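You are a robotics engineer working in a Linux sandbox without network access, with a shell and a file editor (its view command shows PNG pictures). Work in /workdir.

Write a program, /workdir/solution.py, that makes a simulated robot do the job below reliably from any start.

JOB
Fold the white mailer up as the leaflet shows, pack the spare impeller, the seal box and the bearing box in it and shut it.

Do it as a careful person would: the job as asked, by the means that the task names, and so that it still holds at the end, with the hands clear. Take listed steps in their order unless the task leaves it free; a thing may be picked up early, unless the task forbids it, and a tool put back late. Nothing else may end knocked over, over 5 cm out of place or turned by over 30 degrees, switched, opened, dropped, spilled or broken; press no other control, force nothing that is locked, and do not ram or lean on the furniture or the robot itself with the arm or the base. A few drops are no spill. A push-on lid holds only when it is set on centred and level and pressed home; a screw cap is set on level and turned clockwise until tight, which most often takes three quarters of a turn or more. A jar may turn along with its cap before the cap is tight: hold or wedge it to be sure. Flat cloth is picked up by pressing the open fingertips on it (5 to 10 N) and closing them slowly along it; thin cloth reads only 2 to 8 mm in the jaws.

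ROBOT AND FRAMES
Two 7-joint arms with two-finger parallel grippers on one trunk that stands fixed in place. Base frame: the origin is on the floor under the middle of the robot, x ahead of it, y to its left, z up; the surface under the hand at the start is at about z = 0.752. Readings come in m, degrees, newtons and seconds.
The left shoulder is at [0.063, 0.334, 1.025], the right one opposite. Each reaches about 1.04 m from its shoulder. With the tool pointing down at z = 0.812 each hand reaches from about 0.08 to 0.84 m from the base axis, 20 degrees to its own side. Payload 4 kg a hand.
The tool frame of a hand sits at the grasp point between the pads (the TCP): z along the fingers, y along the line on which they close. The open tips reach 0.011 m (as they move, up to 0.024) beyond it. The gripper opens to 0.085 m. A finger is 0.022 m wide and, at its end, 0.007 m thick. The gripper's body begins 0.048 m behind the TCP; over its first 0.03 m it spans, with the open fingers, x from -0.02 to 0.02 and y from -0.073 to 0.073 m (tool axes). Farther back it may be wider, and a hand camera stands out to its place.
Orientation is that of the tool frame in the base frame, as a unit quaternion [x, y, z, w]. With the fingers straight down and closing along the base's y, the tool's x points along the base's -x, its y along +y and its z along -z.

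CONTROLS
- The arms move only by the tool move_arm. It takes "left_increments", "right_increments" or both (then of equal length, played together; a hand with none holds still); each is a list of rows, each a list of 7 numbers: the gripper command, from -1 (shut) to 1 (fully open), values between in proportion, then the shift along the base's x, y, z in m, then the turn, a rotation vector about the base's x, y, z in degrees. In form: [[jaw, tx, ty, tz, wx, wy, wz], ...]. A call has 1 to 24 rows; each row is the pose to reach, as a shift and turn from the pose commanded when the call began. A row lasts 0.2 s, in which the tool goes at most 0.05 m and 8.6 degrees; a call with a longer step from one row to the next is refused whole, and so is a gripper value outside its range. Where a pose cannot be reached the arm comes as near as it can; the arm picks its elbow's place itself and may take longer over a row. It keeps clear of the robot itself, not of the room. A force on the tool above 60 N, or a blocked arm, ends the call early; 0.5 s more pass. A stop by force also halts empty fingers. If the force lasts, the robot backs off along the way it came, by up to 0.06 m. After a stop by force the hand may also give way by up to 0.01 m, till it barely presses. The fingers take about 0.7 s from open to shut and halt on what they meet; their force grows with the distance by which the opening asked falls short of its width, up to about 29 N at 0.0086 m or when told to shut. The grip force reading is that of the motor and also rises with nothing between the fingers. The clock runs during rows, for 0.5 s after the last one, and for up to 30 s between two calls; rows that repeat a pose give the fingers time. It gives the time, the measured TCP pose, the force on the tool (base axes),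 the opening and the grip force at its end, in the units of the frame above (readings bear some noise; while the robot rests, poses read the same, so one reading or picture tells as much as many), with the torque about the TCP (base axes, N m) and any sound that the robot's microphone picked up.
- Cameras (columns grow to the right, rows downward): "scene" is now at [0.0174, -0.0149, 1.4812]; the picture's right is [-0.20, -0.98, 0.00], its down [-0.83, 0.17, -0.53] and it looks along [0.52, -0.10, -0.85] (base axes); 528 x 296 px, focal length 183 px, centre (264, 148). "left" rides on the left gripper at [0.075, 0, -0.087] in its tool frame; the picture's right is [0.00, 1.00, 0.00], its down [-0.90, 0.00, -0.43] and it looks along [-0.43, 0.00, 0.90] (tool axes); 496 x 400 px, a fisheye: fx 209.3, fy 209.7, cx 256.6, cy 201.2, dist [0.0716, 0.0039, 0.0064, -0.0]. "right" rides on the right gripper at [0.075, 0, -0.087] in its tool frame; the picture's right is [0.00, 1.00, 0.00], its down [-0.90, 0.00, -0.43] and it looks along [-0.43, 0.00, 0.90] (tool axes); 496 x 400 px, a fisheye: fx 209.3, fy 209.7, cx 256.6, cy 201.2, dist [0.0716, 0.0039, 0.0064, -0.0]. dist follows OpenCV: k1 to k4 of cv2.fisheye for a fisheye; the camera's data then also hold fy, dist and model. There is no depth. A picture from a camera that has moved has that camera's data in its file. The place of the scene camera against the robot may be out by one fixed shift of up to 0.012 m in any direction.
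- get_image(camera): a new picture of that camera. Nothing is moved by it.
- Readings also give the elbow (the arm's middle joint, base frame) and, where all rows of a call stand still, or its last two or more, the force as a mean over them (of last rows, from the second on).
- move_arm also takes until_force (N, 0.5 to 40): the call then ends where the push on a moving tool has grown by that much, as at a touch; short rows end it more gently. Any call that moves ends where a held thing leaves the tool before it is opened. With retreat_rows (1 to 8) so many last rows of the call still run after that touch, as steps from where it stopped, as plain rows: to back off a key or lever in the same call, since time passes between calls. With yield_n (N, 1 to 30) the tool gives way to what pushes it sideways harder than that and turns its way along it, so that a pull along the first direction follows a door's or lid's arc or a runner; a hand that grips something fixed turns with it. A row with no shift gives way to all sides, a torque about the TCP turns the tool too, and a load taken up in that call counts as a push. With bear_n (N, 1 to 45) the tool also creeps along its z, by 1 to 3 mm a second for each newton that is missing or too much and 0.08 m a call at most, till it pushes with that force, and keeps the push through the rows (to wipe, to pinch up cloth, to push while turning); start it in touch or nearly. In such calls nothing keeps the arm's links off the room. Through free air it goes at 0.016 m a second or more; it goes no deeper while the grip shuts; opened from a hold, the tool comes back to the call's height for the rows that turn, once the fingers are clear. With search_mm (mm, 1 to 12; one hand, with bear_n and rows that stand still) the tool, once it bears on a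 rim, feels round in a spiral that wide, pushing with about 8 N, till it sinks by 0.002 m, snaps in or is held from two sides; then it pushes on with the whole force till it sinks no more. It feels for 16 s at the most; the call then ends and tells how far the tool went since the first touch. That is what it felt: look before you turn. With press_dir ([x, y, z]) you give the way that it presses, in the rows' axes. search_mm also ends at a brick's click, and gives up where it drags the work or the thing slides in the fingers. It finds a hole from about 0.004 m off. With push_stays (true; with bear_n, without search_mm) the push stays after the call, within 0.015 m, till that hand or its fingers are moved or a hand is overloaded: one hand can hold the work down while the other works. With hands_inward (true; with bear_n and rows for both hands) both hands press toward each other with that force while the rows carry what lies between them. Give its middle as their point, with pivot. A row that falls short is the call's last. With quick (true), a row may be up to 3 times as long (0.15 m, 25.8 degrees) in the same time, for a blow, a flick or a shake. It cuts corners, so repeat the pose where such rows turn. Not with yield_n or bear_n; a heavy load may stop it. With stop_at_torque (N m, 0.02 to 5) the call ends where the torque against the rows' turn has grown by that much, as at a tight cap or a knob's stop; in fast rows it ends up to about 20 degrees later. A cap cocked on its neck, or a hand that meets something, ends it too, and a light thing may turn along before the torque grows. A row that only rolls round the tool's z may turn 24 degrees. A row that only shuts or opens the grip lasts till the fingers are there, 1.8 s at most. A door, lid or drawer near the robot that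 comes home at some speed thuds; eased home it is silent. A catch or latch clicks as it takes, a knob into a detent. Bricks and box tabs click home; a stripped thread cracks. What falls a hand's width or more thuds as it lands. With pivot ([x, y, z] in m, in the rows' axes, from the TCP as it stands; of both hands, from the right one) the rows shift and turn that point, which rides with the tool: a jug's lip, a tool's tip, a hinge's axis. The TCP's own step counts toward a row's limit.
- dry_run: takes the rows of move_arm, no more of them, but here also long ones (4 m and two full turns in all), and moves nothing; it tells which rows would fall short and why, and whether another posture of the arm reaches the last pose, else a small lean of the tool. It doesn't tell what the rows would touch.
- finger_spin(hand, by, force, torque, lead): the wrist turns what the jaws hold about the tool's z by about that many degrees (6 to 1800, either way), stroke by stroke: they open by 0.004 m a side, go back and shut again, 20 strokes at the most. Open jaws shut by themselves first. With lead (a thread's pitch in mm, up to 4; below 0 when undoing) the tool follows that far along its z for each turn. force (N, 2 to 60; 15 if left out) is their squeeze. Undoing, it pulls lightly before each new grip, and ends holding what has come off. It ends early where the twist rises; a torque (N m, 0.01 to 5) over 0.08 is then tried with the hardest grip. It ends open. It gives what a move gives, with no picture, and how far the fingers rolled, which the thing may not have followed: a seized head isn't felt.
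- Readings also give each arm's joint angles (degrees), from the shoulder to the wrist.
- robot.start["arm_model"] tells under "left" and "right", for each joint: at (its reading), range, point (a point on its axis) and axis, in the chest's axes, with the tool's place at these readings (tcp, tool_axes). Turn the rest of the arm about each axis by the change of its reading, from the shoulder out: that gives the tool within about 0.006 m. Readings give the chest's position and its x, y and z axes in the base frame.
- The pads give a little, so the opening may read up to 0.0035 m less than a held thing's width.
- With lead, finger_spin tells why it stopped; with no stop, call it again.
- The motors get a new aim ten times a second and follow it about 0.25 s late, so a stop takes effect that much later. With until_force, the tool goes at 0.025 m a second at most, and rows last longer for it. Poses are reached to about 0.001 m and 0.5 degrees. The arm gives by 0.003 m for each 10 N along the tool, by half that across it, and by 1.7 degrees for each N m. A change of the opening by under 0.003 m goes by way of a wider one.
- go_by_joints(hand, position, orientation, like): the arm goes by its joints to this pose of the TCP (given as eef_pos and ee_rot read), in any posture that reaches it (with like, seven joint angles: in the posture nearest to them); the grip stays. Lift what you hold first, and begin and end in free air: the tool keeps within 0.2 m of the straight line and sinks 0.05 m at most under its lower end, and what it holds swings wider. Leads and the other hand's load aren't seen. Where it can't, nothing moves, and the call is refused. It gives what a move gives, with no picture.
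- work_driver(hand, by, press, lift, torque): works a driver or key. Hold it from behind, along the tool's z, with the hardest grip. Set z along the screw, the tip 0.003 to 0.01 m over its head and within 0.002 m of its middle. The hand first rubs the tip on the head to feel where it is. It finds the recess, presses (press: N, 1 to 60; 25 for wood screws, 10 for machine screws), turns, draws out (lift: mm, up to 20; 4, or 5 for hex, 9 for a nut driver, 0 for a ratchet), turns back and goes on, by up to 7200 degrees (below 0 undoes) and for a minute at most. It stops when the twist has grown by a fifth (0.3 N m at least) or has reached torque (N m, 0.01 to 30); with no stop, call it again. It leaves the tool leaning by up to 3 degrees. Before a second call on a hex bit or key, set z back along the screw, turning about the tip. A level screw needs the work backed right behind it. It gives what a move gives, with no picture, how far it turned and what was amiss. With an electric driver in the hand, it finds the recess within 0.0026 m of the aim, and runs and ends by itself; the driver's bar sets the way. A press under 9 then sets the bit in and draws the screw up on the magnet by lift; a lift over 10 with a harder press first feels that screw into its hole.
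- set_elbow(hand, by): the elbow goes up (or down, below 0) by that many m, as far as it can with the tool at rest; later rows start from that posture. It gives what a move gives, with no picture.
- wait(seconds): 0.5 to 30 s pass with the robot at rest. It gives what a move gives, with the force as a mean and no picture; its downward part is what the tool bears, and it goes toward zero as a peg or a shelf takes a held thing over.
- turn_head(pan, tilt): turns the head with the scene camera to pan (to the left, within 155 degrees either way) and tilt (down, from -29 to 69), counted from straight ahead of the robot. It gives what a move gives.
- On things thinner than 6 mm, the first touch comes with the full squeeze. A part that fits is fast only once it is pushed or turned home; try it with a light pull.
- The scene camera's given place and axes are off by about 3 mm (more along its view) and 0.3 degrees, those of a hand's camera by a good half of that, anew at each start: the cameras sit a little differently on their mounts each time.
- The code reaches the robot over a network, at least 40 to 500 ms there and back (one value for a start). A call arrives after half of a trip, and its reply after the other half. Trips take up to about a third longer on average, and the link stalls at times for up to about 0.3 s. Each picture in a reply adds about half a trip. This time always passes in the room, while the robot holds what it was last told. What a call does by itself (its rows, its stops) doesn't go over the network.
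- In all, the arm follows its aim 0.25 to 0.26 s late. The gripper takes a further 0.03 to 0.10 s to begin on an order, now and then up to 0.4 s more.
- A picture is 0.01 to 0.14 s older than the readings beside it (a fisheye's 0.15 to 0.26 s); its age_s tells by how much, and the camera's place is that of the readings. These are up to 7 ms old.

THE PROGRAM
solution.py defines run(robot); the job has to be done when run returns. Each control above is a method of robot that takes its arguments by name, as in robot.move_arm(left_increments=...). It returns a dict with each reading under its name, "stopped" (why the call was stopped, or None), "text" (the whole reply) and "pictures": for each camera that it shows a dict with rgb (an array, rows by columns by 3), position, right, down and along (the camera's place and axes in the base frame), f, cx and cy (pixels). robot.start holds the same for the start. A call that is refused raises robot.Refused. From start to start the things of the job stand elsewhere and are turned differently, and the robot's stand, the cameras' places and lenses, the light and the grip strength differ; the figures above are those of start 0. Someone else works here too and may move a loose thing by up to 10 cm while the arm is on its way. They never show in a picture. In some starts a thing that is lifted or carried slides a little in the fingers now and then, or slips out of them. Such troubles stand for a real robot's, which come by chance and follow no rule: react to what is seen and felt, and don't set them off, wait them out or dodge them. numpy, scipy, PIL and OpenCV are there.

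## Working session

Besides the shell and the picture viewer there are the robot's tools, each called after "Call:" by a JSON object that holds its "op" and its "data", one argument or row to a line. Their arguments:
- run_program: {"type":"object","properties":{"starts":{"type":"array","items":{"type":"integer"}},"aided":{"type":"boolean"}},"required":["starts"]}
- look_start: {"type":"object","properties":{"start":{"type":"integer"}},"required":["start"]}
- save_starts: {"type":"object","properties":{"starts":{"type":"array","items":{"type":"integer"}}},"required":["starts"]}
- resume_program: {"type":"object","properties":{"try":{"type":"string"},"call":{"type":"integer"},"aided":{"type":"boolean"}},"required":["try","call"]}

Start 0 reads:
t: 0.0
left_eef_pos: [0.3743, 0.0388, 1.038]
left_ee_rot: [0.0, 1.0, 0.0, 0.0]
left_ft_force: [0.4, -0.3, 1.1]
left_wrist_torque: [0.01, 0.0, 0.01]
left_finger_gap: 0.0852
left_gripper_force: 0.0
left_joint angles: [38.9, 17.4, -5.2, 87.3, 1.6, 75.4, 135.8]
left_elbow: [0.1609, 0.2575, 1.4248]
right_eef_pos: [0.4324, -0.3296, 1.0664]
right_ee_rot: [0.0, 1.0, 0.0, 0.001]
right_ft_force: [0.3, 0.8, 0.0]
right_wrist_torque: [0.0, -0.04, 0.03]
right_finger_gap: 0.0852
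right_gripper_force: 0.1
right_joint angles: [120.3, -35.6, 82.8, 94.7, 35.4, 90.3, 141.1]
right_elbow: [0.1913, -0.5328, 1.3691]
chest position: [0.0, 0.0, 1.0247]
chest axes: [[1.0, 0.0004, 0.0], [-0.0004, 1.0, 0.0], [0.0, 0.0, 1.0]]
head pan, tilt: [-11.5, 58.3]
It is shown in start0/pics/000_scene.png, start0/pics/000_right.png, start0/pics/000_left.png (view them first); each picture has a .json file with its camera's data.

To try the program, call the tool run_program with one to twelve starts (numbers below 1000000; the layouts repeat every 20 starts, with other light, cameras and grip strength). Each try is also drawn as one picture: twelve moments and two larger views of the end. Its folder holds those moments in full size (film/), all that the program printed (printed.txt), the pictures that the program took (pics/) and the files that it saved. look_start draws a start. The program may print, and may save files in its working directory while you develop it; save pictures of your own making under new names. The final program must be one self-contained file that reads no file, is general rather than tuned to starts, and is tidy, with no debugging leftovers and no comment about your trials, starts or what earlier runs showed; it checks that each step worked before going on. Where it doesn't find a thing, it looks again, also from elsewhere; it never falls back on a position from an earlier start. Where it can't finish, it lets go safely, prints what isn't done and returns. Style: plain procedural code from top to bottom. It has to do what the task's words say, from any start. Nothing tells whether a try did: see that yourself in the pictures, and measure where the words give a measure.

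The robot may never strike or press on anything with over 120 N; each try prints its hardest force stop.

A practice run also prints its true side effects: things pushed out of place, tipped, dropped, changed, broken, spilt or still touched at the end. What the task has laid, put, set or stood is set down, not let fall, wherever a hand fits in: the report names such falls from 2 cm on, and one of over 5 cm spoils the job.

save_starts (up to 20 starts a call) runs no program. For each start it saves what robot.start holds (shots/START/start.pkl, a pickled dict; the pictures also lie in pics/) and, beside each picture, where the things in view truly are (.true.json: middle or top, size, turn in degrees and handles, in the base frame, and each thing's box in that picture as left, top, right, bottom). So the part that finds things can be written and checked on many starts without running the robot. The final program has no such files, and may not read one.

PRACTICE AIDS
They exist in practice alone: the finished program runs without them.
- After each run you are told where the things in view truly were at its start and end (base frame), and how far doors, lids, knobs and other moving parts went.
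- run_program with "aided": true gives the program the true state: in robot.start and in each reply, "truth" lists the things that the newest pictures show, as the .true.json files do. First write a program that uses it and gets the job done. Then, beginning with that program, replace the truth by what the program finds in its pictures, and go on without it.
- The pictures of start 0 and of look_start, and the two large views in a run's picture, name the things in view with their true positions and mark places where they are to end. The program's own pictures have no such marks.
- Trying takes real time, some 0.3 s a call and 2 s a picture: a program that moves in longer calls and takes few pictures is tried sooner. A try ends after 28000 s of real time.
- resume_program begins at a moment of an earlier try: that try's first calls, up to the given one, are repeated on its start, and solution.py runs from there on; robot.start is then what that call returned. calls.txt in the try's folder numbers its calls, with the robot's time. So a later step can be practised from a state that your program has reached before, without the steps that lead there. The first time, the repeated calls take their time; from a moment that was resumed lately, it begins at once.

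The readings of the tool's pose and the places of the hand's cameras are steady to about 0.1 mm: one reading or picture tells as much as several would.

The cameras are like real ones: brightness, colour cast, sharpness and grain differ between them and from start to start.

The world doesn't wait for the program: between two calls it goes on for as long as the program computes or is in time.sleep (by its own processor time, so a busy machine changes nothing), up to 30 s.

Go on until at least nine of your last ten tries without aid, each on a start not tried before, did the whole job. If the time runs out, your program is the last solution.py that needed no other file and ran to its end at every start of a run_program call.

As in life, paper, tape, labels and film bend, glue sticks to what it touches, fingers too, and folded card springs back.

```bash
cd /workdir; ls -laR . | head -50; nproc; free -g; python3 -c "import sys, numpy, scipy, cv2; print(sys.version, numpy.__version__, scipy.__version__, cv2.__version__)"
```

```text
.:
total 16
drwxr-xr-x  4 agent agent 4096 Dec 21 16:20 .
drwxr-xr-x 22 root  root  4096 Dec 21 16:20 ..
drwxr-xr-x  2 agent agent 4096 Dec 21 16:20 pics
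drwxr-xr-x  3 agent agent 4096 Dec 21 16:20 start0

./pics:
total 8
drwxr-xr-x 2 agent agent 4096 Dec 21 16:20 .
drwxr-xr-x 4 agent agent 4096 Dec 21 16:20 ..

./start0:
total 12
drwxr-xr-x 3 agent agent 4096 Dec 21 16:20 .
drwxr-xr-x 4 agent agent 4096 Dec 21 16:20 ..
drwxr-xr-x 2 agent agent 4096 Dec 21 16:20 pics

./start0/pics:
total 784
drwxr-xr-x 2 agent agent   4096 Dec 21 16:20 .
drwxr-xr-x 3 agent agent   4096 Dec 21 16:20 ..
-rw-r--r-- 1 agent agent    270 Jan  1  1970 000_left.json
-rw-r--r-- 1 agent agent 263228 Jan  1  1970 000_left.png
-rw-r--r-- 1 agent agent    271 Jan  1  1970 000_right.json
-rw-r--r-- 1 agent agent 265305 Jan  1  1970 000_right.png
-rw-r--r-- 1 agent agent    200 Jan  1  1970 000_scene.json
-rw-r--r-- 1 agent agent 248005 Jan  1  1970 000_scene.png
2
               total        used        free      shared  buff/cache   available
Mem:               3           0           3           0           0           3
Swap:              0           0           0
3.13.15 (main, Aug  5 2026, 12:25:43) [GCC 15.3.0] 2.3.5 1.16.1 4.12.0
```

View /workdir/start0/pics/000_scene.png

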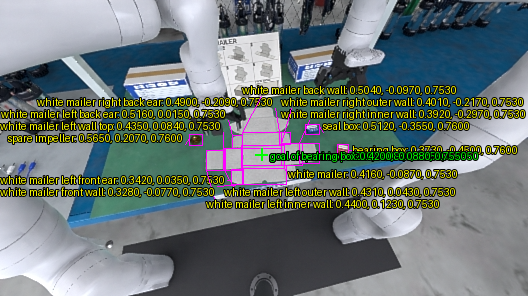

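View /workdir/start0/pics/000_right.png

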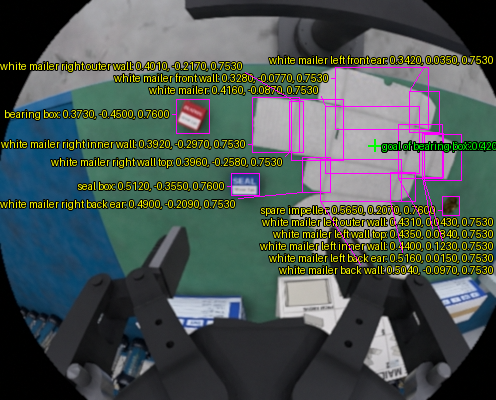

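View /workdir/start0/pics/000_left.png

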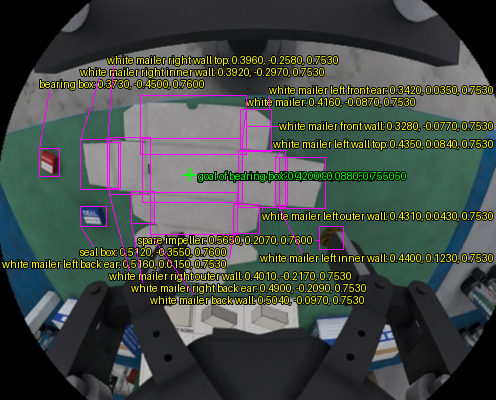

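Call:
{"op": "save_starts", "data": {
  "starts": [0,1,2,3,4,5,6,7,8,9,10,11,12,13,14,15,16,17,18,19]
}}

```text
shots/0: start.pkl, pics/000_scene.true.json, pics/000_right.true.json, pics/000_left.true.json
shots/1: start.pkl, pics/000_scene.true.json, pics/000_right.true.json, pics/000_left.true.json
shots/2: start.pkl, pics/000_scene.true.json, pics/000_right.true.json, pics/000_left.true.json
shots/3: start.pkl, pics/000_scene.true.json, pics/000_right.true.json, pics/000_left.true.json
shots/4: start.pkl, pics/000_scene.true.json, pics/000_right.true.json, pics/000_left.true.json
shots/5: start.pkl, pics/000_scene.true.json, pics/000_right.true.json, pics/000_left.true.json
shots/6: start.pkl, pics/000_scene.true.json, pics/000_right.true.json, pics/000_left.true.json
shots/7: start.pkl, pics/000_scene.true.json, pics/000_right.true.json, pics/000_left.true.json
shots/8: start.pkl, pics/000_scene.true.json, pics/000_right.true.json, pics/000_left.true.json
shots/9: start.pkl, pics/000_scene.true.json, pics/000_right.true.json, pics/000_left.true.json
shots/10: start.pkl, pics/000_scene.true.json, pics/000_right.true.json, pics/000_left.true.json
shots/11: start.pkl, pics/000_scene.true.json, pics/000_right.true.json, pics/000_left.true.json
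shots/12: start.pkl, pics/000_scene.true.json, pics/000_right.true.json, pics/000_left.true.json
shots/13: start.pkl, pics/000_scene.true.json, pics/000_right.true.json, pics/000_left.true.json
shots/14: start.pkl, pics/000_scene.true.json, pics/000_right.true.json, pics/000_left.true.json
shots/15: start.pkl, pics/000_scene.true.json, pics/000_right.true.json, pics/000_left.true.json
shots/16: start.pkl, pics/000_scene.true.json, pics/000_right.true.json, pics/000_left.true.json
shots/17: start.pkl, pics/000_scene.true.json, pics/000_right.true.json, pics/000_left.true.json
shots/18: start.pkl, pics/000_scene.true.json, pics/000_right.true.json, pics/000_left.true.json
shots/19: start.pkl, pics/000_scene.true.json, pics/000_right.true.json, pics/000_left.true.json
```

```bash
cd /workdir; cat start0/pics/*.json; echo; ls -R shots | head -40
```

```text
{"position": [0.2995, 0.0388, 1.1256], "right": [-0.0021, 1.0, -0.0015], "down": [0.9027, 0.0026, 0.4304], "along": [0.4304, -0.0004, -0.9027], "f": 209.3, "cx": 256.6, "cy": 201.2, "fy": 209.7, "dist": [0.0716, 0.0039, 0.0064, -0.0], "model": "fisheye", "age_s": 0.217}{"position": [0.3566, -0.3307, 1.1536], "right": [-0.0011, 1.0, -0.0015], "down": [0.9019, 0.0017, 0.4318], "along": [0.4318, -0.0008, -0.9019], "f": 209.3, "cx": 256.6, "cy": 201.2, "fy": 209.7, "dist": [0.0716, 0.0039, 0.0064, -0.0], "model": "fisheye", "age_s": 0.222}{"position": [0.0174, -0.0149, 1.4812], "right": [-0.1994, -0.9799, 0.0], "down": [-0.8336, 0.1696, -0.5257], "along": [0.5151, -0.1048, -0.8507], "f": 183.0, "cx": 264.0, "cy": 148.0, "age_s": 0.041}
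shots:
0
1
10
11
12
13
14
15
16
17
18
19
2
3
4
5
6
7
8
9

shots/0:
pics
start.pkl

shots/0/pics:
000_left.json
000_left.png
000_left.true.json
000_right.json
000_right.png
000_right.true.json
000_scene.json
000_scene.png
000_scene.true.json

shots/1:
pics
start.pkl
```

```bash
cd /workdir; cat shots/0/pics/000_scene.true.json; echo; python3 -c "
import pickle
d=pickle.load(open('shots/0/start.pkl','rb'))
for k,v in d.items():
    if k=='pictures':
        for c,p in v.items(): print(c,{a:(b if a!='rgb' else b.shape) for a,b in p.items()})
    else: print(k,v)
"
python3 -c "
from PIL import Image
for c in ['scene','left','right']:
    im=Image.open(f'/workdir/shots/0/pics/000_{c}.png'); im.resize((im.width*3,im.height*3),Image.LANCZOS).save(f'/tmp/{c}.png')
"
```

```text
{"time_s": 0.0, "things": [{"name": "white mailer", "centre": [0.416, -0.087, 0.753], "size": [0.186, 0.103, 0.003], "yaw": -97.0, "tilt": 0, "foot_top_z": [0.752, 0.755], "box": [241, 145, 284, 168]}, {"name": "spare impeller", "centre": [0.565, 0.207, 0.76], "size": [0.056, 0.056, 0.016], "yaw": -132.0, "tilt": 0, "foot_top_z": [0.752, 0.768], "box": [189, 134, 202, 145]}, {"name": "white mailer inside", "top": [0.42, -0.088, 0.755], "size": [0.142, 0.076], "yaw": -97.0}, {"name": "seal box", "centre": [0.512, -0.355, 0.76], "size": [0.056, 0.042, 0.016], "yaw": 89.0, "tilt": 0, "foot_top_z": [0.752, 0.768], "box": [305, 124, 319, 134]}, {"name": "bearing box", "centre": [0.373, -0.45, 0.76], "size": [0.044, 0.044, 0.016], "yaw": 63.0, "tilt": 0, "foot_top_z": [0.752, 0.768], "box": [337, 144, 348, 155]}, {"name": "white mailer left front ear", "centre": [0.342, 0.035, 0.753], "handles": [[0.347, 0.051, 0.753]], "moves": "turns", "axis": [0.99, -0.11, 0.0], "pivot": [0.337, 0.013, 0.753], "now": -0.0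, "shut_open": [90.0, 0.0], "box": [231, 169, 243, 184]}, {"name": "white mailer left outer wall", "centre": [0.431, 0.043, 0.753], "moves": "turns", "axis": [0.99, -0.11, 0.0], "pivot": [0.426, 0.006, 0.753], "now": -0.0, "shut_open": [90.0, 0.0], "box": [224, 148, 242, 170]}, {"name": "white mailer left wall top", "centre": [0.435, 0.084, 0.753], "moves": "turns", "axis": [0.99, -0.11, 0.0], "pivot": [0.435, 0.08, 0.753], "now": 0.0, "shut_open": [90.0, 0.0], "box": [223, 149, 225, 169]}, {"name": "white mailer left inner wall", "centre": [0.44, 0.123, 0.753], "handles": [[0.443, 0.153, 0.753]], "moves": "turns", "axis": [0.99, -0.11, 0.0], "pivot": [0.436, 0.087, 0.753], "now": 0.0, "shut_open": [90.0, 0.0], "box": [206, 150, 223, 170]}, {"name": "white mailer front wall", "centre": [0.328, -0.077, 0.753], "moves": "turns", "axis": [0.11, 0.99, 0.0], "pivot": [0.365, -0.081, 0.753], "now": -0.0, "shut_open": [90.0, 0.0], "box": [242, 165, 286, 184]}, {"name": "white mailer right inner wall", "centre": [0.392, -0.297, 0.753], "handles": [[0.388, -0.327, 0.753]], "moves": "turns", "axis": [-0.99, 0.11, 0.0], "pivot": [0.396, -0.261, 0.753], "now": 0.0, "shut_open": [90.0, 0.0], "box": [299, 143, 319, 163]}, {"name": "white mailer left back ear", "centre": [0.516, 0.015, 0.753], "handles": [[0.514, 0.032, 0.753]], "moves": "turns", "axis": [0.99, -0.11, 0.0], "pivot": [0.515, -0.008, 0.753], "now": 0.0, "shut_open": [90.0, 0.0], "box": [232, 135, 242, 148]}, {"name": "white mailer right wall top", "centre": [0.396, -0.258, 0.753], "moves": "turns", "axis": [-0.99, 0.11, 0.0], "pivot": [0.397, -0.254, 0.753], "now": 0.0, "shut_open": [90.0, 0.0]}, {"name": "white mailer right outer wall", "centre": [0.401, -0.217, 0.753], "moves": "turns", "axis": [-0.99, 0.11, 0.0], "pivot":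 [0.405, -0.18, 0.753], "now": -0.0, "shut_open": [90.0, 0.0], "box": [281, 143, 302, 165]}, {"name": "white mailer right back ear", "centre": [0.49, -0.209, 0.753], "handles": [[0.484, -0.225, 0.753]], "moves": "turns", "axis": [-0.99, 0.11, 0.0], "pivot": [0.495, -0.187, 0.753], "now": 0.0, "shut_open": [90.0, 0.0], "box": [279, 132, 290, 144]}, {"name": "white mailer back wall", "centre": [0.504, -0.097, 0.753], "moves": "turns", "axis": [-0.11, -0.99, 0.0], "pivot": [0.467, -0.093, 0.753], "now": -0.0, "shut_open": [90.0, 0.0], "box": [242, 132, 281, 148]}]}
stopped None
text t: 0.0
left_eef_pos: [0.3743, 0.0388, 1.038]
left_ee_rot: [0.0, 1.0, 0.0, 0.0]
left_ft_force: [0.4, -0.3, 1.1]
left_wrist_torque: [0.01, 0.0, 0.01]
left_finger_gap: 0.0852
left_gripper_force: 0.0
left_joint angles: [38.9, 17.4, -5.2, 87.3, 1.6, 75.4, 135.8]
left_elbow: [0.1609, 0.2575, 1.4248]
right_eef_pos: [0.4324, -0.3296, 1.0664]
right_ee_rot: [0.0, 1.0, 0.0, 0.001]
right_ft_force: [0.3, 0.8, 0.0]
right_wrist_torque: [0.0, -0.04, 0.03]
right_finger_gap: 0.0852
right_gripper_force: 0.1
right_joint angles: [120.3, -35.6, 82.8, 94.7, 35.4, 90.3, 141.1]
right_elbow: [0.1913, -0.5328, 1.3691]
chest position: [0.0, 0.0, 1.0247]
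chest axes: [[1.0, 0.0004, 0.0], [-0.0004, 1.0, 0.0], [0.0, 0.0, 1.0]]
head pan, tilt: [-11.5, 58.3]
t 0.0
left_eef_pos [0.3743, 0.0388, 1.038]
left_ee_rot [0.0, 1.0, 0.0, 0.0]
left_ft_force [0.4, -0.3, 1.1]
left_wrist_torque [0.01, 0.0, 0.01]
left_finger_gap 0.0852
left_gripper_force 0.0
left_joint angles [38.9, 17.4, -5.2, 87.3, 1.6, 75.4, 135.8]
left_elbow [0.1609, 0.2575, 1.4248]
right_eef_pos [0.4324, -0.3296, 1.0664]
right_ee_rot [0.0, 1.0, 0.0, 0.001]
right_ft_force [0.3, 0.8, 0.0]
right_wrist_torque [0.0, -0.04, 0.03]
right_finger_gap 0.0852
right_gripper_force 0.1
right_joint angles [120.3, -35.6, 82.8, 94.7, 35.4, 90.3, 141.1]
right_elbow [0.1913, -0.5328, 1.3691]
chest position [0.0, 0.0, 1.0247]
chest axes [[1.0, 0.0004, 0.0], [-0.0004, 1.0, 0.0], [0.0, 0.0, 1.0]]
head pan, tilt [-11.5, 58.3]
scene {'position': array([ 0.0174, -0.0149,  1.4812]), 'right': array([-0.1994, -0.9799,  0.    ]), 'down': array([-0.8336,  0.1696, -0.5257]), 'along': array([ 0.5151, -0.1048, -0.8507]), 'f': 183.0, 'cx': 264.0, 'cy': 148.0, 'age_s': 0.041, 'rgb': (296, 528, 3)}
right {'position': array([ 0.3566, -0.3307,  1.1536]), 'right': array([-0.0011,  1.    , -0.0015]), 'down': array([0.9019, 0.0017, 0.4318]), 'along': array([ 4.318e-01, -8.000e-04, -9.019e-01]), 'f': 209.3, 'cx': 256.6, 'cy': 201.2, 'fy': 209.7, 'dist': array([ 0.0716,  0.0039,  0.0064, -0.    ]), 'model': 'fisheye', 'age_s': 0.222, 'rgb': (400, 496, 3)}
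left {'position': array([0.2995, 0.0388, 1.1256]), 'right': array([-0.0021,  1.    , -0.0015]), 'down': array([0.9027, 0.0026, 0.4304]), 'along': array([ 4.304e-01, -4.000e-04, -9.027e-01]), 'f': 209.3, 'cx': 256.6, 'cy': 201.2, 'fy': 209.7, 'dist': array([ 0.0716,  0.0039,  0.0064, -0.    ]), 'model': 'fisheye', 'age_s': 0.217, 'rgb': (400, 496, 3)}
arm_model {'left': {'at': [38.86, 17.38, -5.18, 87.31, 1.6, 75.38, 135.77], 'range': [[-175.0, 175.0], [-126.0, 126.0], [-175.0, 175.0], [2.0, 145.0], [-175.0, 175.0], [-117.0, 117.0], [-175.0, 175.0]], 'point': [[0.06, 0.33, -0.1284], [0.0634, 0.3342, 0.0], [0.1163, 0.2997, 0.2008], [0.1608, 0.2557, 0.4017], [0.301, 0.1105, 0.3493], [0.3743, 0.0389, 0.3226], [0.3742, 0.0387, 0.1551]], 'axis': [[0.0, 0.0, -1.0], [0.6275, 0.7786, 0.0], [0.2326, -0.1874, 0.9543], [0.692, 0.7214, -0.027], [0.6936, -0.6747, -0.2523], [0.6973, 0.7168, 0.0], [0.0001, -0.0001, -1.0]], 'slides': [False, False, False, False, False, False, False], 'tcp': [0.3742, 0.0387, 0.0131], 'tool_axes': [[-1.0, -0.0004, -0.0001], [-0.0004, 1.0, -0.0001], [0.0001, -0.0001, -1.0]]}, 'right': {'at': [120.29, -35.65, 82.8, 94.73, 35.37, 90.25, 141.07], 'range': [[-175.0, 175.0], [-126.0, 126.0], [-175.0, 175.0], [2.0, 145.0], [-175.0, 175.0], [-117.0, 117.0], [-175.0, 175.0]], 'point': [[0.06, -0.33, -0.1284], [0.0646, -0.3273, 0.0], [0.132, -0.43, 0.171], [0.1906, -0.5318, 0.3456], [0.3495, -0.3969, 0.3505], [0.4318, -0.3302, 0.3511], [0.432, -0.3301, 0.1836]], 'axis': [[0.0, 0.0, 1.0], [-0.8635, -0.5044, 0.0], [-0.294, 0.5033, -0.8126], [-0.5149, 0.6329, 0.5782], [-0.7783, -0.6279, -0.0058], [-0.6279, 0.7783, -0.0008], [-0.0016, -0.0002, 1.0]], 'slides': [False, False, False, False, False, False, False], 'tcp': [0.4322, -0.33, 0.0416], 'tool_axes': [[-1.0, 0.0007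, -0.0016], [0.0007, 1.0, 0.0002], [0.0016, 0.0002, -1.0]]}}
```

View /tmp/scene.png

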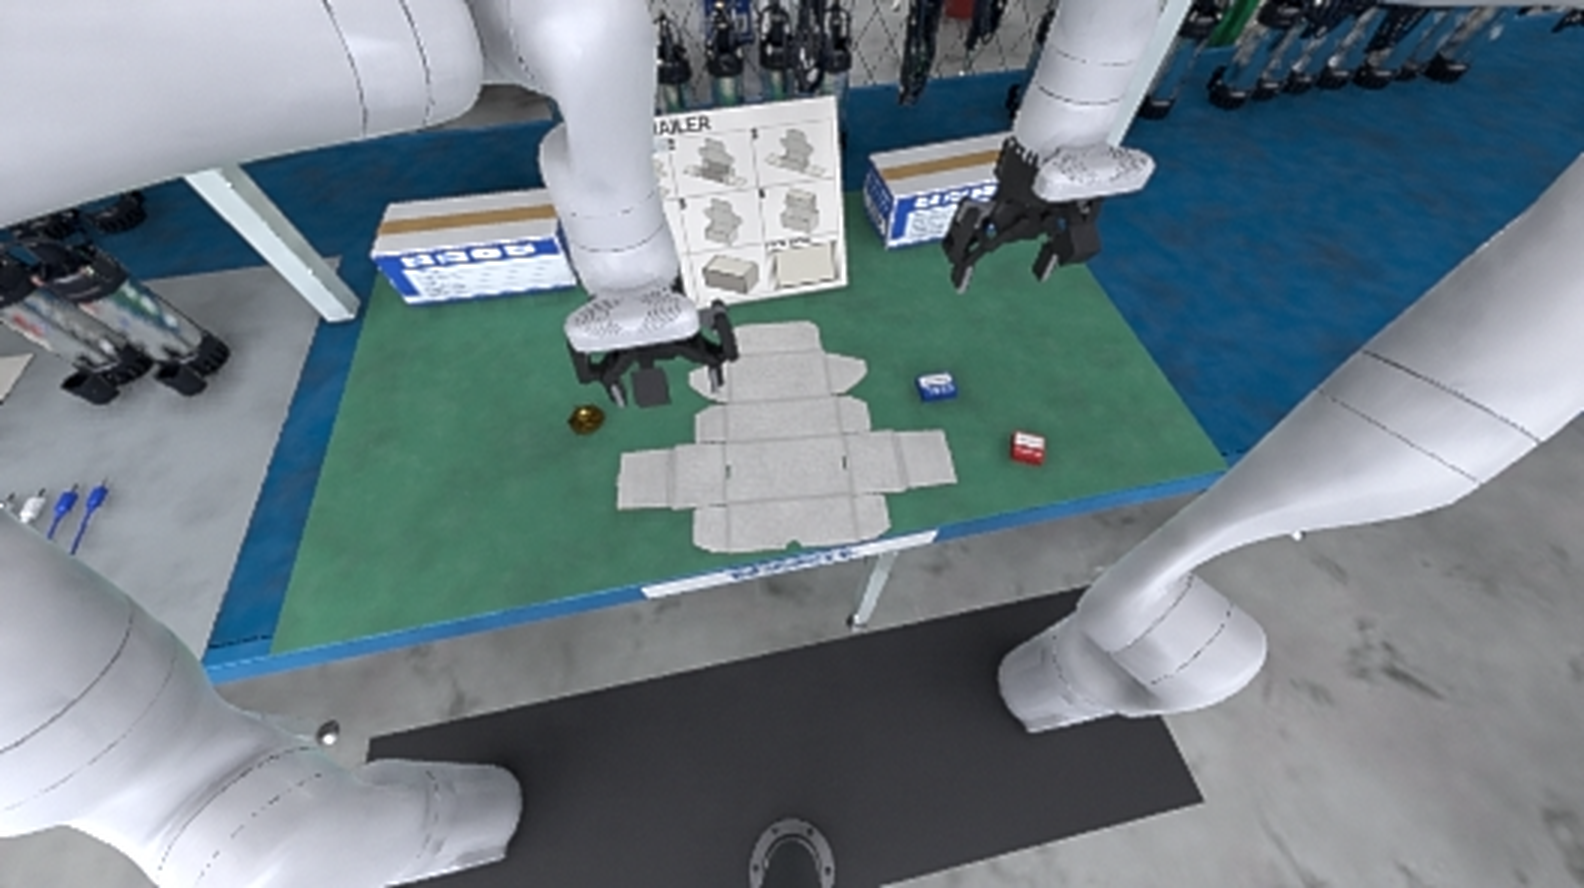

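View /tmp/left.png

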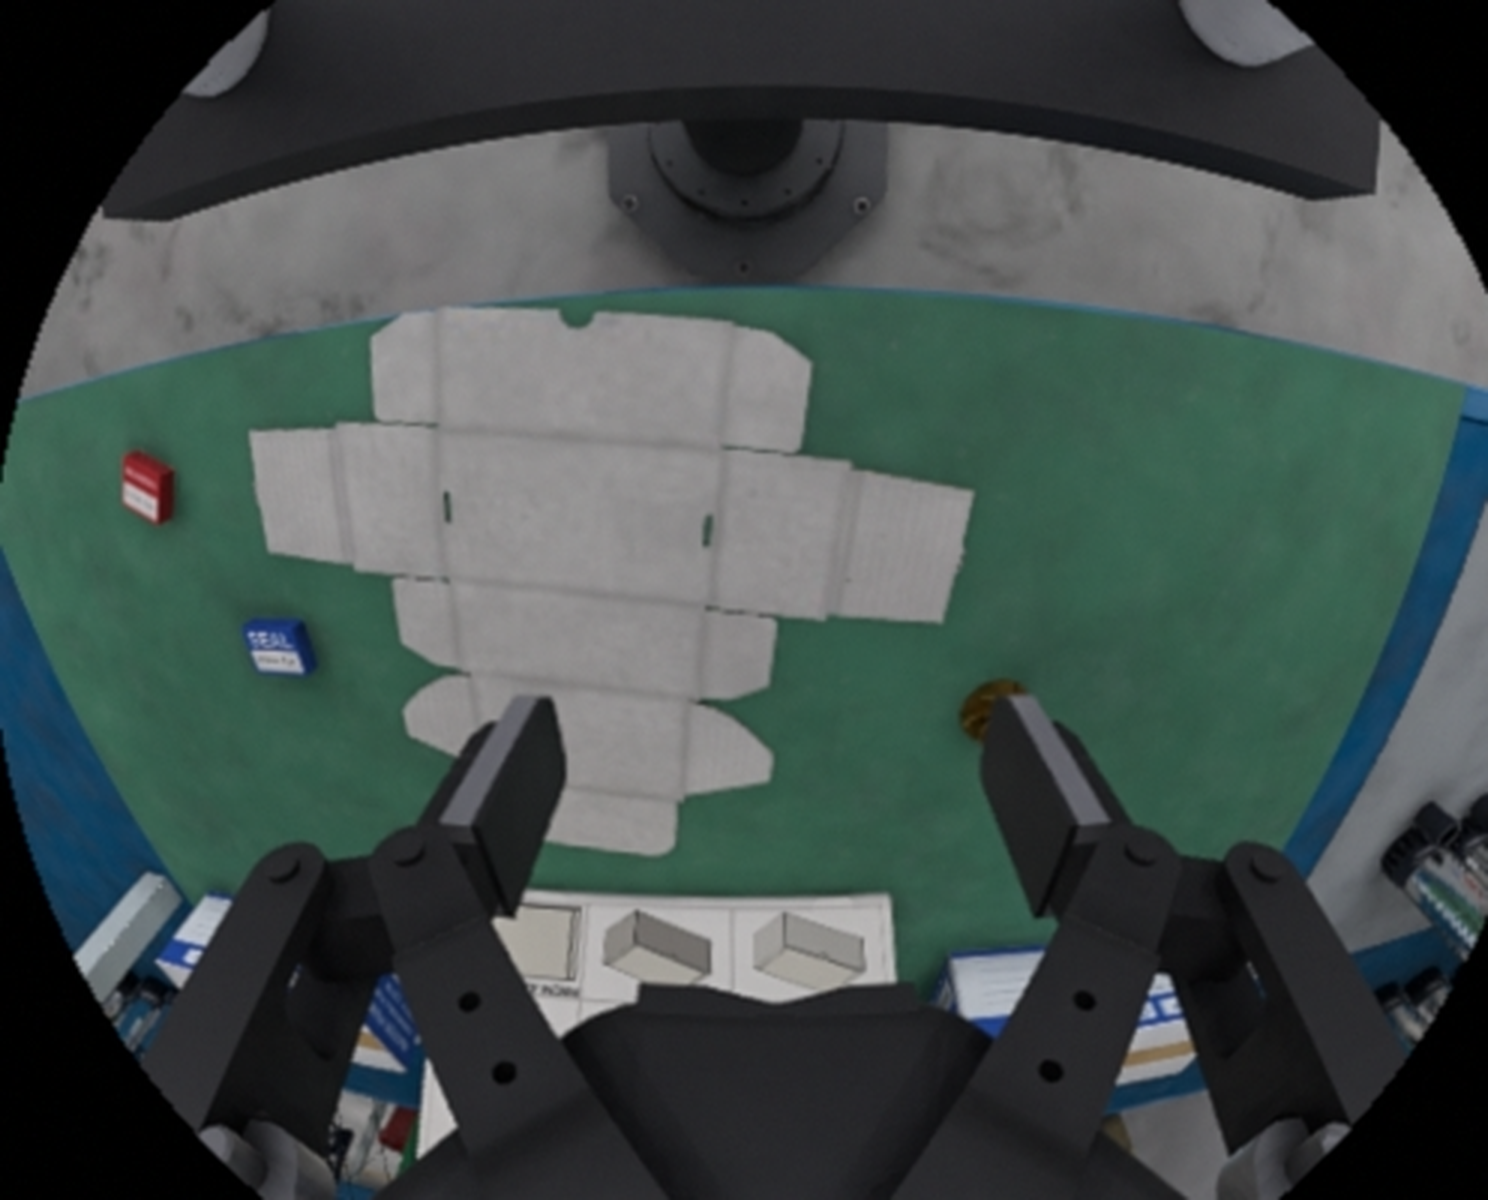

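```bash
cd /workdir; python3 -c "
from PIL import Image
for k in range(2):
    W=Image.new('RGB',(528*3,296*4))
    for j in range(10):
        i=k*10+j
        W.paste(Image.open(f'shots/{i}/pics/000_scene.png'),((j%3)*528,(j//3)*296))
    W.save(f'/tmp/all{k}.png')
import json,pickle
for i in range(20):
    T={}
    for c in ['scene','left','right']:
        for t in json.load(open(f'shots/{i}/pics/000_{c}.true.json'))['things']: T[t['name']]=t
    d=pickle.load(open(f'shots/{i}/start.pkl','rb'))
    print(i,d['left_eef_pos'],d['right_eef_pos'],d['chest position'],d['head pan, tilt'])
    for n,t in T.items():
        if 'moves' not in t: print('   ',n,t.get('centre',t.get('top')),t['size'],t['yaw'],t.get('foot_top_z'))
    if i<2: print([n for n in T])
"
```

```text
0 [0.3743, 0.0388, 1.038] [0.4324, -0.3296, 1.0664] [0.0, 0.0, 1.0247] [-11.5, 58.3]
    white mailer [0.416, -0.087, 0.753] [0.186, 0.103, 0.003] -97.0 [0.752, 0.755]
    spare impeller [0.565, 0.207, 0.76] [0.056, 0.056, 0.016] -132.0 [0.752, 0.768]
    white mailer inside [0.42, -0.088, 0.755] [0.142, 0.076] -97.0 None
    seal box [0.512, -0.355, 0.76] [0.056, 0.042, 0.016] 89.0 [0.752, 0.768]
    bearing box [0.373, -0.45, 0.76] [0.044, 0.044, 0.016] 63.0 [0.752, 0.768]
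['white mailer', 'spare impeller', 'white mailer inside', 'seal box', 'bearing box', 'white mailer left front ear', 'white mailer left outer wall', 'white mailer left wall top', 'white mailer left inner wall', 'white mailer front wall', 'white mailer right inner wall', 'white mailer left back ear', 'white mailer right wall top', 'white mailer right outer wall', 'white mailer right back ear', 'white mailer back wall']
1 [0.4945, 0.2252, 0.9948] [0.5085, -0.1921, 0.9882] [-0.0001, 0.0001, 1.0248] [11.9, 53.4]
    white mailer [0.539, 0.052, 0.753] [0.186, 0.103, 0.003] -72.0 [0.752, 0.755]
    spare impeller [0.495, 0.339, 0.76] [0.056, 0.056, 0.016] 151.0 [0.752, 0.768]
    white mailer inside [0.543, 0.053, 0.755] [0.142, 0.076] -72.0 None
    seal box [0.755, -0.086, 0.76] [0.056, 0.042, 0.016] -175.0 [0.752, 0.768]
    bearing box [0.498, -0.179, 0.76] [0.044, 0.044, 0.016] -31.0 [0.752, 0.768]
['white mailer', 'spare impeller', 'white mailer inside', 'seal box', 'bearing box', 'white mailer left wall top', 'white mailer left inner wall', 'white mailer left outer wall', 'white mailer right inner wall', 'white mailer right front ear', 'white mailer right wall top', 'white mailer left back ear', 'white mailer left front ear', 'white mailer right outer wall', 'white mailer left lid wing', 'white mailer back wall']
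2 [0.376, 0.001, 0.993] [0.5438, -0.5199, 0.986] [-0.0002, 0.0, 1.0248] [-15.4, 60.9]
    white mailer [0.362, -0.067, 0.753] [0.186, 0.103, 0.003] -66.0 [0.752, 0.755]
    spare impeller [0.325, 0.27, 0.76] [0.056, 0.056, 0.016] 41.0 [0.752, 0.768]
    white mailer inside [0.366, -0.066, 0.755] [0.142, 0.076] -66.0 None
    seal box [0.332, -0.424, 0.76] [0.056, 0.042, 0.016] 99.0 [0.752, 0.768]
    bearing box [0.429, -0.382, 0.76] [0.044, 0.044, 0.016] 76.0 [0.752, 0.768]
3 [0.5099, 0.1881, 1.0487] [0.4738, -0.2657, 1.0003] [-0.0001, -0.0, 1.0246] [20.3, 68.5]
    white mailer [0.528, 0.012, 0.753] [0.186, 0.103, 0.003] -63.0 [0.752, 0.755]
    spare impeller [0.566, 0.364, 0.76] [0.056, 0.056, 0.016] 151.0 [0.752, 0.768]
    white mailer inside [0.532, 0.014, 0.755] [0.142, 0.076] -63.0 None
    seal box [0.543, -0.288, 0.76] [0.056, 0.042, 0.016] 159.0 [0.752, 0.768]
    bearing box [0.456, -0.238, 0.76] [0.044, 0.044, 0.016] 144.0 [0.752, 0.768]
4 [0.5314, 0.3332, 1.0114] [0.456, -0.0581, 1.0028] [-0.0002, -0.0001, 1.0248] [8.8, 54.5]
    white mailer [0.562, 0.16, 0.753] [0.186, 0.103, 0.003] -21.0 [0.752, 0.755]
    spare impeller [0.534, 0.51, 0.76] [0.056, 0.056, 0.016] 127.0 [0.752, 0.768]
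    white mailer inside [0.563, 0.164, 0.755] [0.142, 0.076] -21.0 None
    seal box [0.481, -0.08, 0.76] [0.056, 0.042, 0.016] 17.0 [0.752, 0.768]
    bearing box [0.47, -0.339, 0.76] [0.044, 0.044, 0.016] -28.0 [0.752, 0.768]
5 [0.5428, -0.0261, 1.0818] [0.4756, -0.5829, 1.0015] [0.0002, 0.0, 1.0248] [-13.7, 58.6]
    white mailer [0.42, -0.129, 0.753] [0.186, 0.103, 0.003] -58.0 [0.752, 0.755]
    spare impeller [0.445, 0.202, 0.76] [0.056, 0.056, 0.016] -105.0 [0.752, 0.768]
    white mailer inside [0.424, -0.127, 0.755] [0.142, 0.076] -58.0 None
    seal box [0.374, -0.418, 0.76] [0.056, 0.042, 0.016] 137.0 [0.752, 0.768]
    bearing box [0.517, -0.461, 0.76] [0.044, 0.044, 0.016] 147.0 [0.752, 0.768]
6 [0.4447, 0.1163, 1.0558] [0.5063, -0.3701, 1.0356] [-0.0, -0.0001, 1.0248] [-10.6, 58.0]
    white mailer [0.564, -0.017, 0.753] [0.186, 0.103, 0.003] 110.0 [0.752, 0.755]
    spare impeller [0.407, 0.263, 0.76] [0.056, 0.056, 0.016] -16.0 [0.752, 0.768]
    white mailer inside [0.56, -0.019, 0.755] [0.142, 0.076] 110.0 None
    seal box [0.532, -0.24, 0.76] [0.056, 0.042, 0.016] -73.0 [0.752, 0.768]
    bearing box [0.368, -0.459, 0.76] [0.044, 0.044, 0.016] -179.0 [0.752, 0.768]
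7 [0.4245, 0.1765, 1.0678] [0.4765, -0.2616, 1.0055] [0.0, 0.0001, 1.0248] [-6.8, 60.4]
    white mailer [0.448, 0.058, 0.753] [0.186, 0.103, 0.003] -119.0 [0.752, 0.755]
    spare impeller [0.394, 0.364, 0.76] [0.056, 0.056, 0.016] -167.0 [0.752, 0.768]
    white mailer inside [0.451, 0.057, 0.755] [0.142, 0.076] -119.0 None
    seal box [0.401, -0.405, 0.76] [0.056, 0.042, 0.016] -67.0 [0.752, 0.768]
    bearing box [0.473, -0.311, 0.76] [0.044, 0.044, 0.016] 95.0 [0.752, 0.768]
8 [0.5069, 0.1955, 1.0354] [0.4947, -0.2248, 0.995] [0.0001, 0.0, 1.0248] [-3.8, 57.4]
    white mailer [0.5, 0.117, 0.753] [0.186, 0.103, 0.003] -143.0 [0.752, 0.755]
    spare impeller [0.524, 0.335, 0.76] [0.056, 0.056, 0.016] 160.0 [0.752, 0.768]
    white mailer inside [0.502, 0.114, 0.755] [0.142, 0.076] -143.0 None
    seal box [0.558, -0.285, 0.76] [0.056, 0.042, 0.016] -109.0 [0.752, 0.768]
    bearing box [0.481, -0.222, 0.76] [0.044, 0.044, 0.016] 122.0 [0.752, 0.768]
9 [0.5305, 0.1182, 1.0181] [0.5051, -0.3715, 1.0268] [0.0002, 0.0001, 1.0248] [2.8, 56.6]
    white mailer [0.511, -0.027, 0.753] [0.186, 0.103, 0.003] -113.0 [0.752, 0.755]
    spare impeller [0.512, 0.314, 0.76] [0.056, 0.056, 0.016] 11.0 [0.752, 0.768]
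    white mailer inside [0.515, -0.028, 0.755] [0.142, 0.076] -113.0 None
    seal box [0.674, -0.404, 0.76] [0.056, 0.042, 0.016] 154.0 [0.752, 0.768]
    bearing box [0.405, -0.321, 0.76] [0.044, 0.044, 0.016] 145.0 [0.752, 0.768]
10 [0.4845, 0.2459, 0.9897] [0.5201, -0.158, 1.0382] [-0.0001, -0.0, 1.0249] [-1.0, 61.7]
    white mailer [0.38, 0.057, 0.753] [0.186, 0.103, 0.003] -81.0 [0.752, 0.755]
    spare impeller [0.453, 0.419, 0.76] [0.056, 0.056, 0.016] 121.0 [0.752, 0.768]
    white mailer inside [0.384, 0.057, 0.755] [0.142, 0.076] -81.0 None
    seal box [0.3, -0.147, 0.76] [0.056, 0.042, 0.016] -68.0 [0.752, 0.768]
    bearing box [0.473, -0.325, 0.76] [0.044, 0.044, 0.016] 37.0 [0.752, 0.768]
11 [0.471, 0.2713, 1.0207] [0.4885, -0.2384, 0.9911] [0.0002, 0.0001, 1.0247] [18.0, 57.2]
    white mailer [0.48, 0.093, 0.753] [0.186, 0.103, 0.003] -85.0 [0.752, 0.755]
    spare impeller [0.386, 0.295, 0.76] [0.056, 0.056, 0.016] 116.0 [0.752, 0.768]
    white mailer inside [0.484, 0.093, 0.755] [0.142, 0.076] -85.0 None
    seal box [0.481, -0.277, 0.76] [0.056, 0.042, 0.016] -112.0 [0.752, 0.768]
    bearing box [0.672, -0.181, 0.76] [0.044, 0.044, 0.016] 63.0 [0.752, 0.768]
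12 [0.3745, 0.0364, 1.0422] [0.4746, -0.265, 0.9971] [-0.0001, 0.0002, 1.0248] [-4.3, 51.7]
    white mailer [0.571, -0.079, 0.753] [0.186, 0.103, 0.003] -115.0 [0.752, 0.755]
    spare impeller [0.501, 0.196, 0.76] [0.056, 0.056, 0.016] -3.0 [0.752, 0.768]
    white mailer inside [0.575, -0.08, 0.755] [0.142, 0.076] -115.0 None
    seal box [0.603, -0.322, 0.76] [0.056, 0.042, 0.016] -113.0 [0.752, 0.768]
    bearing box [0.692, -0.365, 0.76] [0.044, 0.044, 0.016] -114.0 [0.752, 0.768]
13 [0.508, 0.193, 1.0338] [0.5597, -0.3085, 0.99] [0.0, -0.0001, 1.0248] [4.5, 52.7]
    white mailer [0.544, -0.064, 0.753] [0.186, 0.103, 0.003] -83.0 [0.752, 0.755]
    spare impeller [0.631, 0.398, 0.76] [0.056, 0.056, 0.016] -8.0 [0.752, 0.768]
    white mailer inside [0.548, -0.063, 0.755] [0.142, 0.076] -83.0 None
    seal box [0.749, -0.306, 0.76] [0.056, 0.042, 0.016] -163.0 [0.752, 0.768]
    bearing box [0.477, -0.266, 0.76] [0.044, 0.044, 0.016] -71.0 [0.752, 0.768]
14 [0.431, 0.1605, 1.0759] [0.4936, -0.2275, 1.0509] [-0.0002, -0.0001, 1.0249] [12.6, 64.7]
    white mailer [0.436, -0.028, 0.753] [0.186, 0.103, 0.003] -81.0 [0.752, 0.755]
    spare impeller [0.352, 0.368, 0.76] [0.056, 0.056, 0.016] 37.0 [0.752, 0.768]
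    white mailer inside [0.44, -0.027, 0.755] [0.142, 0.076] -81.0 None
    seal box [0.596, -0.29, 0.76] [0.056, 0.042, 0.016] -121.0 [0.752, 0.768]
    bearing box [0.35, -0.283, 0.76] [0.044, 0.044, 0.016] 121.0 [0.752, 0.768]
15 [0.4278, 0.1687, 1.0688] [0.4795, -0.2558, 1.0121] [0.0001, 0.0, 1.0248] [-3.7, 59.4]
    white mailer [0.465, 0.067, 0.753] [0.186, 0.103, 0.003] -59.0 [0.752, 0.755]
    spare impeller [0.418, 0.339, 0.76] [0.056, 0.056, 0.016] -18.0 [0.752, 0.768]
    white mailer inside [0.468, 0.069, 0.755] [0.142, 0.076] -59.0 None
    seal box [0.494, -0.325, 0.76] [0.056, 0.042, 0.016] 54.0 [0.752, 0.768]
    bearing box [0.435, -0.219, 0.76] [0.044, 0.044, 0.016] -146.0 [0.752, 0.768]
16 [0.3761, -0.008, 1.0817] [0.4813, -0.5007, 1.085] [-0.0, -0.0001, 1.0248] [-10.4, 58.7]
    white mailer [0.38, -0.139, 0.753] [0.186, 0.103, 0.003] -89.0 [0.752, 0.755]
    spare impeller [0.522, 0.282, 0.76] [0.056, 0.056, 0.016] -109.0 [0.752, 0.768]
    white mailer inside [0.384, -0.139, 0.755] [0.142, 0.076] -89.0 None
    seal box [0.483, -0.567, 0.76] [0.056, 0.042, 0.016] 126.0 [0.752, 0.768]
    bearing box [0.51, -0.374, 0.76] [0.044, 0.044, 0.016] 4.0 [0.752, 0.768]
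17 [0.4506, 0.091, 1.084] [0.5423, -0.3146, 0.9926] [0.0002, 0.0, 1.0248] [-4.2, 54.0]
    white mailer [0.559, -0.032, 0.753] [0.186, 0.103, 0.003] -120.0 [0.752, 0.755]
    spare impeller [0.512, 0.337, 0.76] [0.056, 0.056, 0.016] -50.0 [0.752, 0.768]
    white mailer inside [0.563, -0.034, 0.755] [0.142, 0.076] -120.0 None
    seal box [0.563, -0.266, 0.76] [0.056, 0.042, 0.016] -25.0 [0.752, 0.768]
    bearing box [0.612, -0.338, 0.76] [0.044, 0.044, 0.016] 88.0 [0.752, 0.768]
18 [0.3752, 0.0261, 1.0286] [0.4671, -0.2781, 1.0677] [-0.0003, 0.0, 1.0248] [-5.0, 58.3]
    white mailer [0.478, -0.096, 0.753] [0.186, 0.103, 0.003] -60.0 [0.752, 0.755]
    spare impeller [0.404, 0.302, 0.76] [0.056, 0.056, 0.016] 168.0 [0.752, 0.768]
    white mailer inside [0.482, -0.094, 0.755] [0.142, 0.076] -60.0 None
    seal box [0.456, -0.386, 0.76] [0.056, 0.042, 0.016] 143.0 [0.752, 0.768]
    bearing box [0.37, -0.273, 0.76] [0.044, 0.044, 0.016] 36.0 [0.752, 0.768]
19 [0.4807, 0.2534, 1.0646] [0.5281, -0.1284, 0.9887] [-0.0001, -0.0, 1.0248] [-0.4, 55.6]
    white mailer [0.544, 0.091, 0.753] [0.186, 0.103, 0.003] -72.0 [0.752, 0.755]
    spare impeller [0.502, 0.395, 0.76] [0.056, 0.056, 0.016] -73.0 [0.752, 0.768]
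    white mailer inside [0.548, 0.092, 0.755] [0.142, 0.076] -72.0 None
    seal box [0.477, -0.303, 0.76] [0.056, 0.042, 0.016] 53.0 [0.752, 0.768]
    bearing box [0.504, -0.16, 0.76] [0.044, 0.044, 0.016] -177.0 [0.752, 0.768]
```

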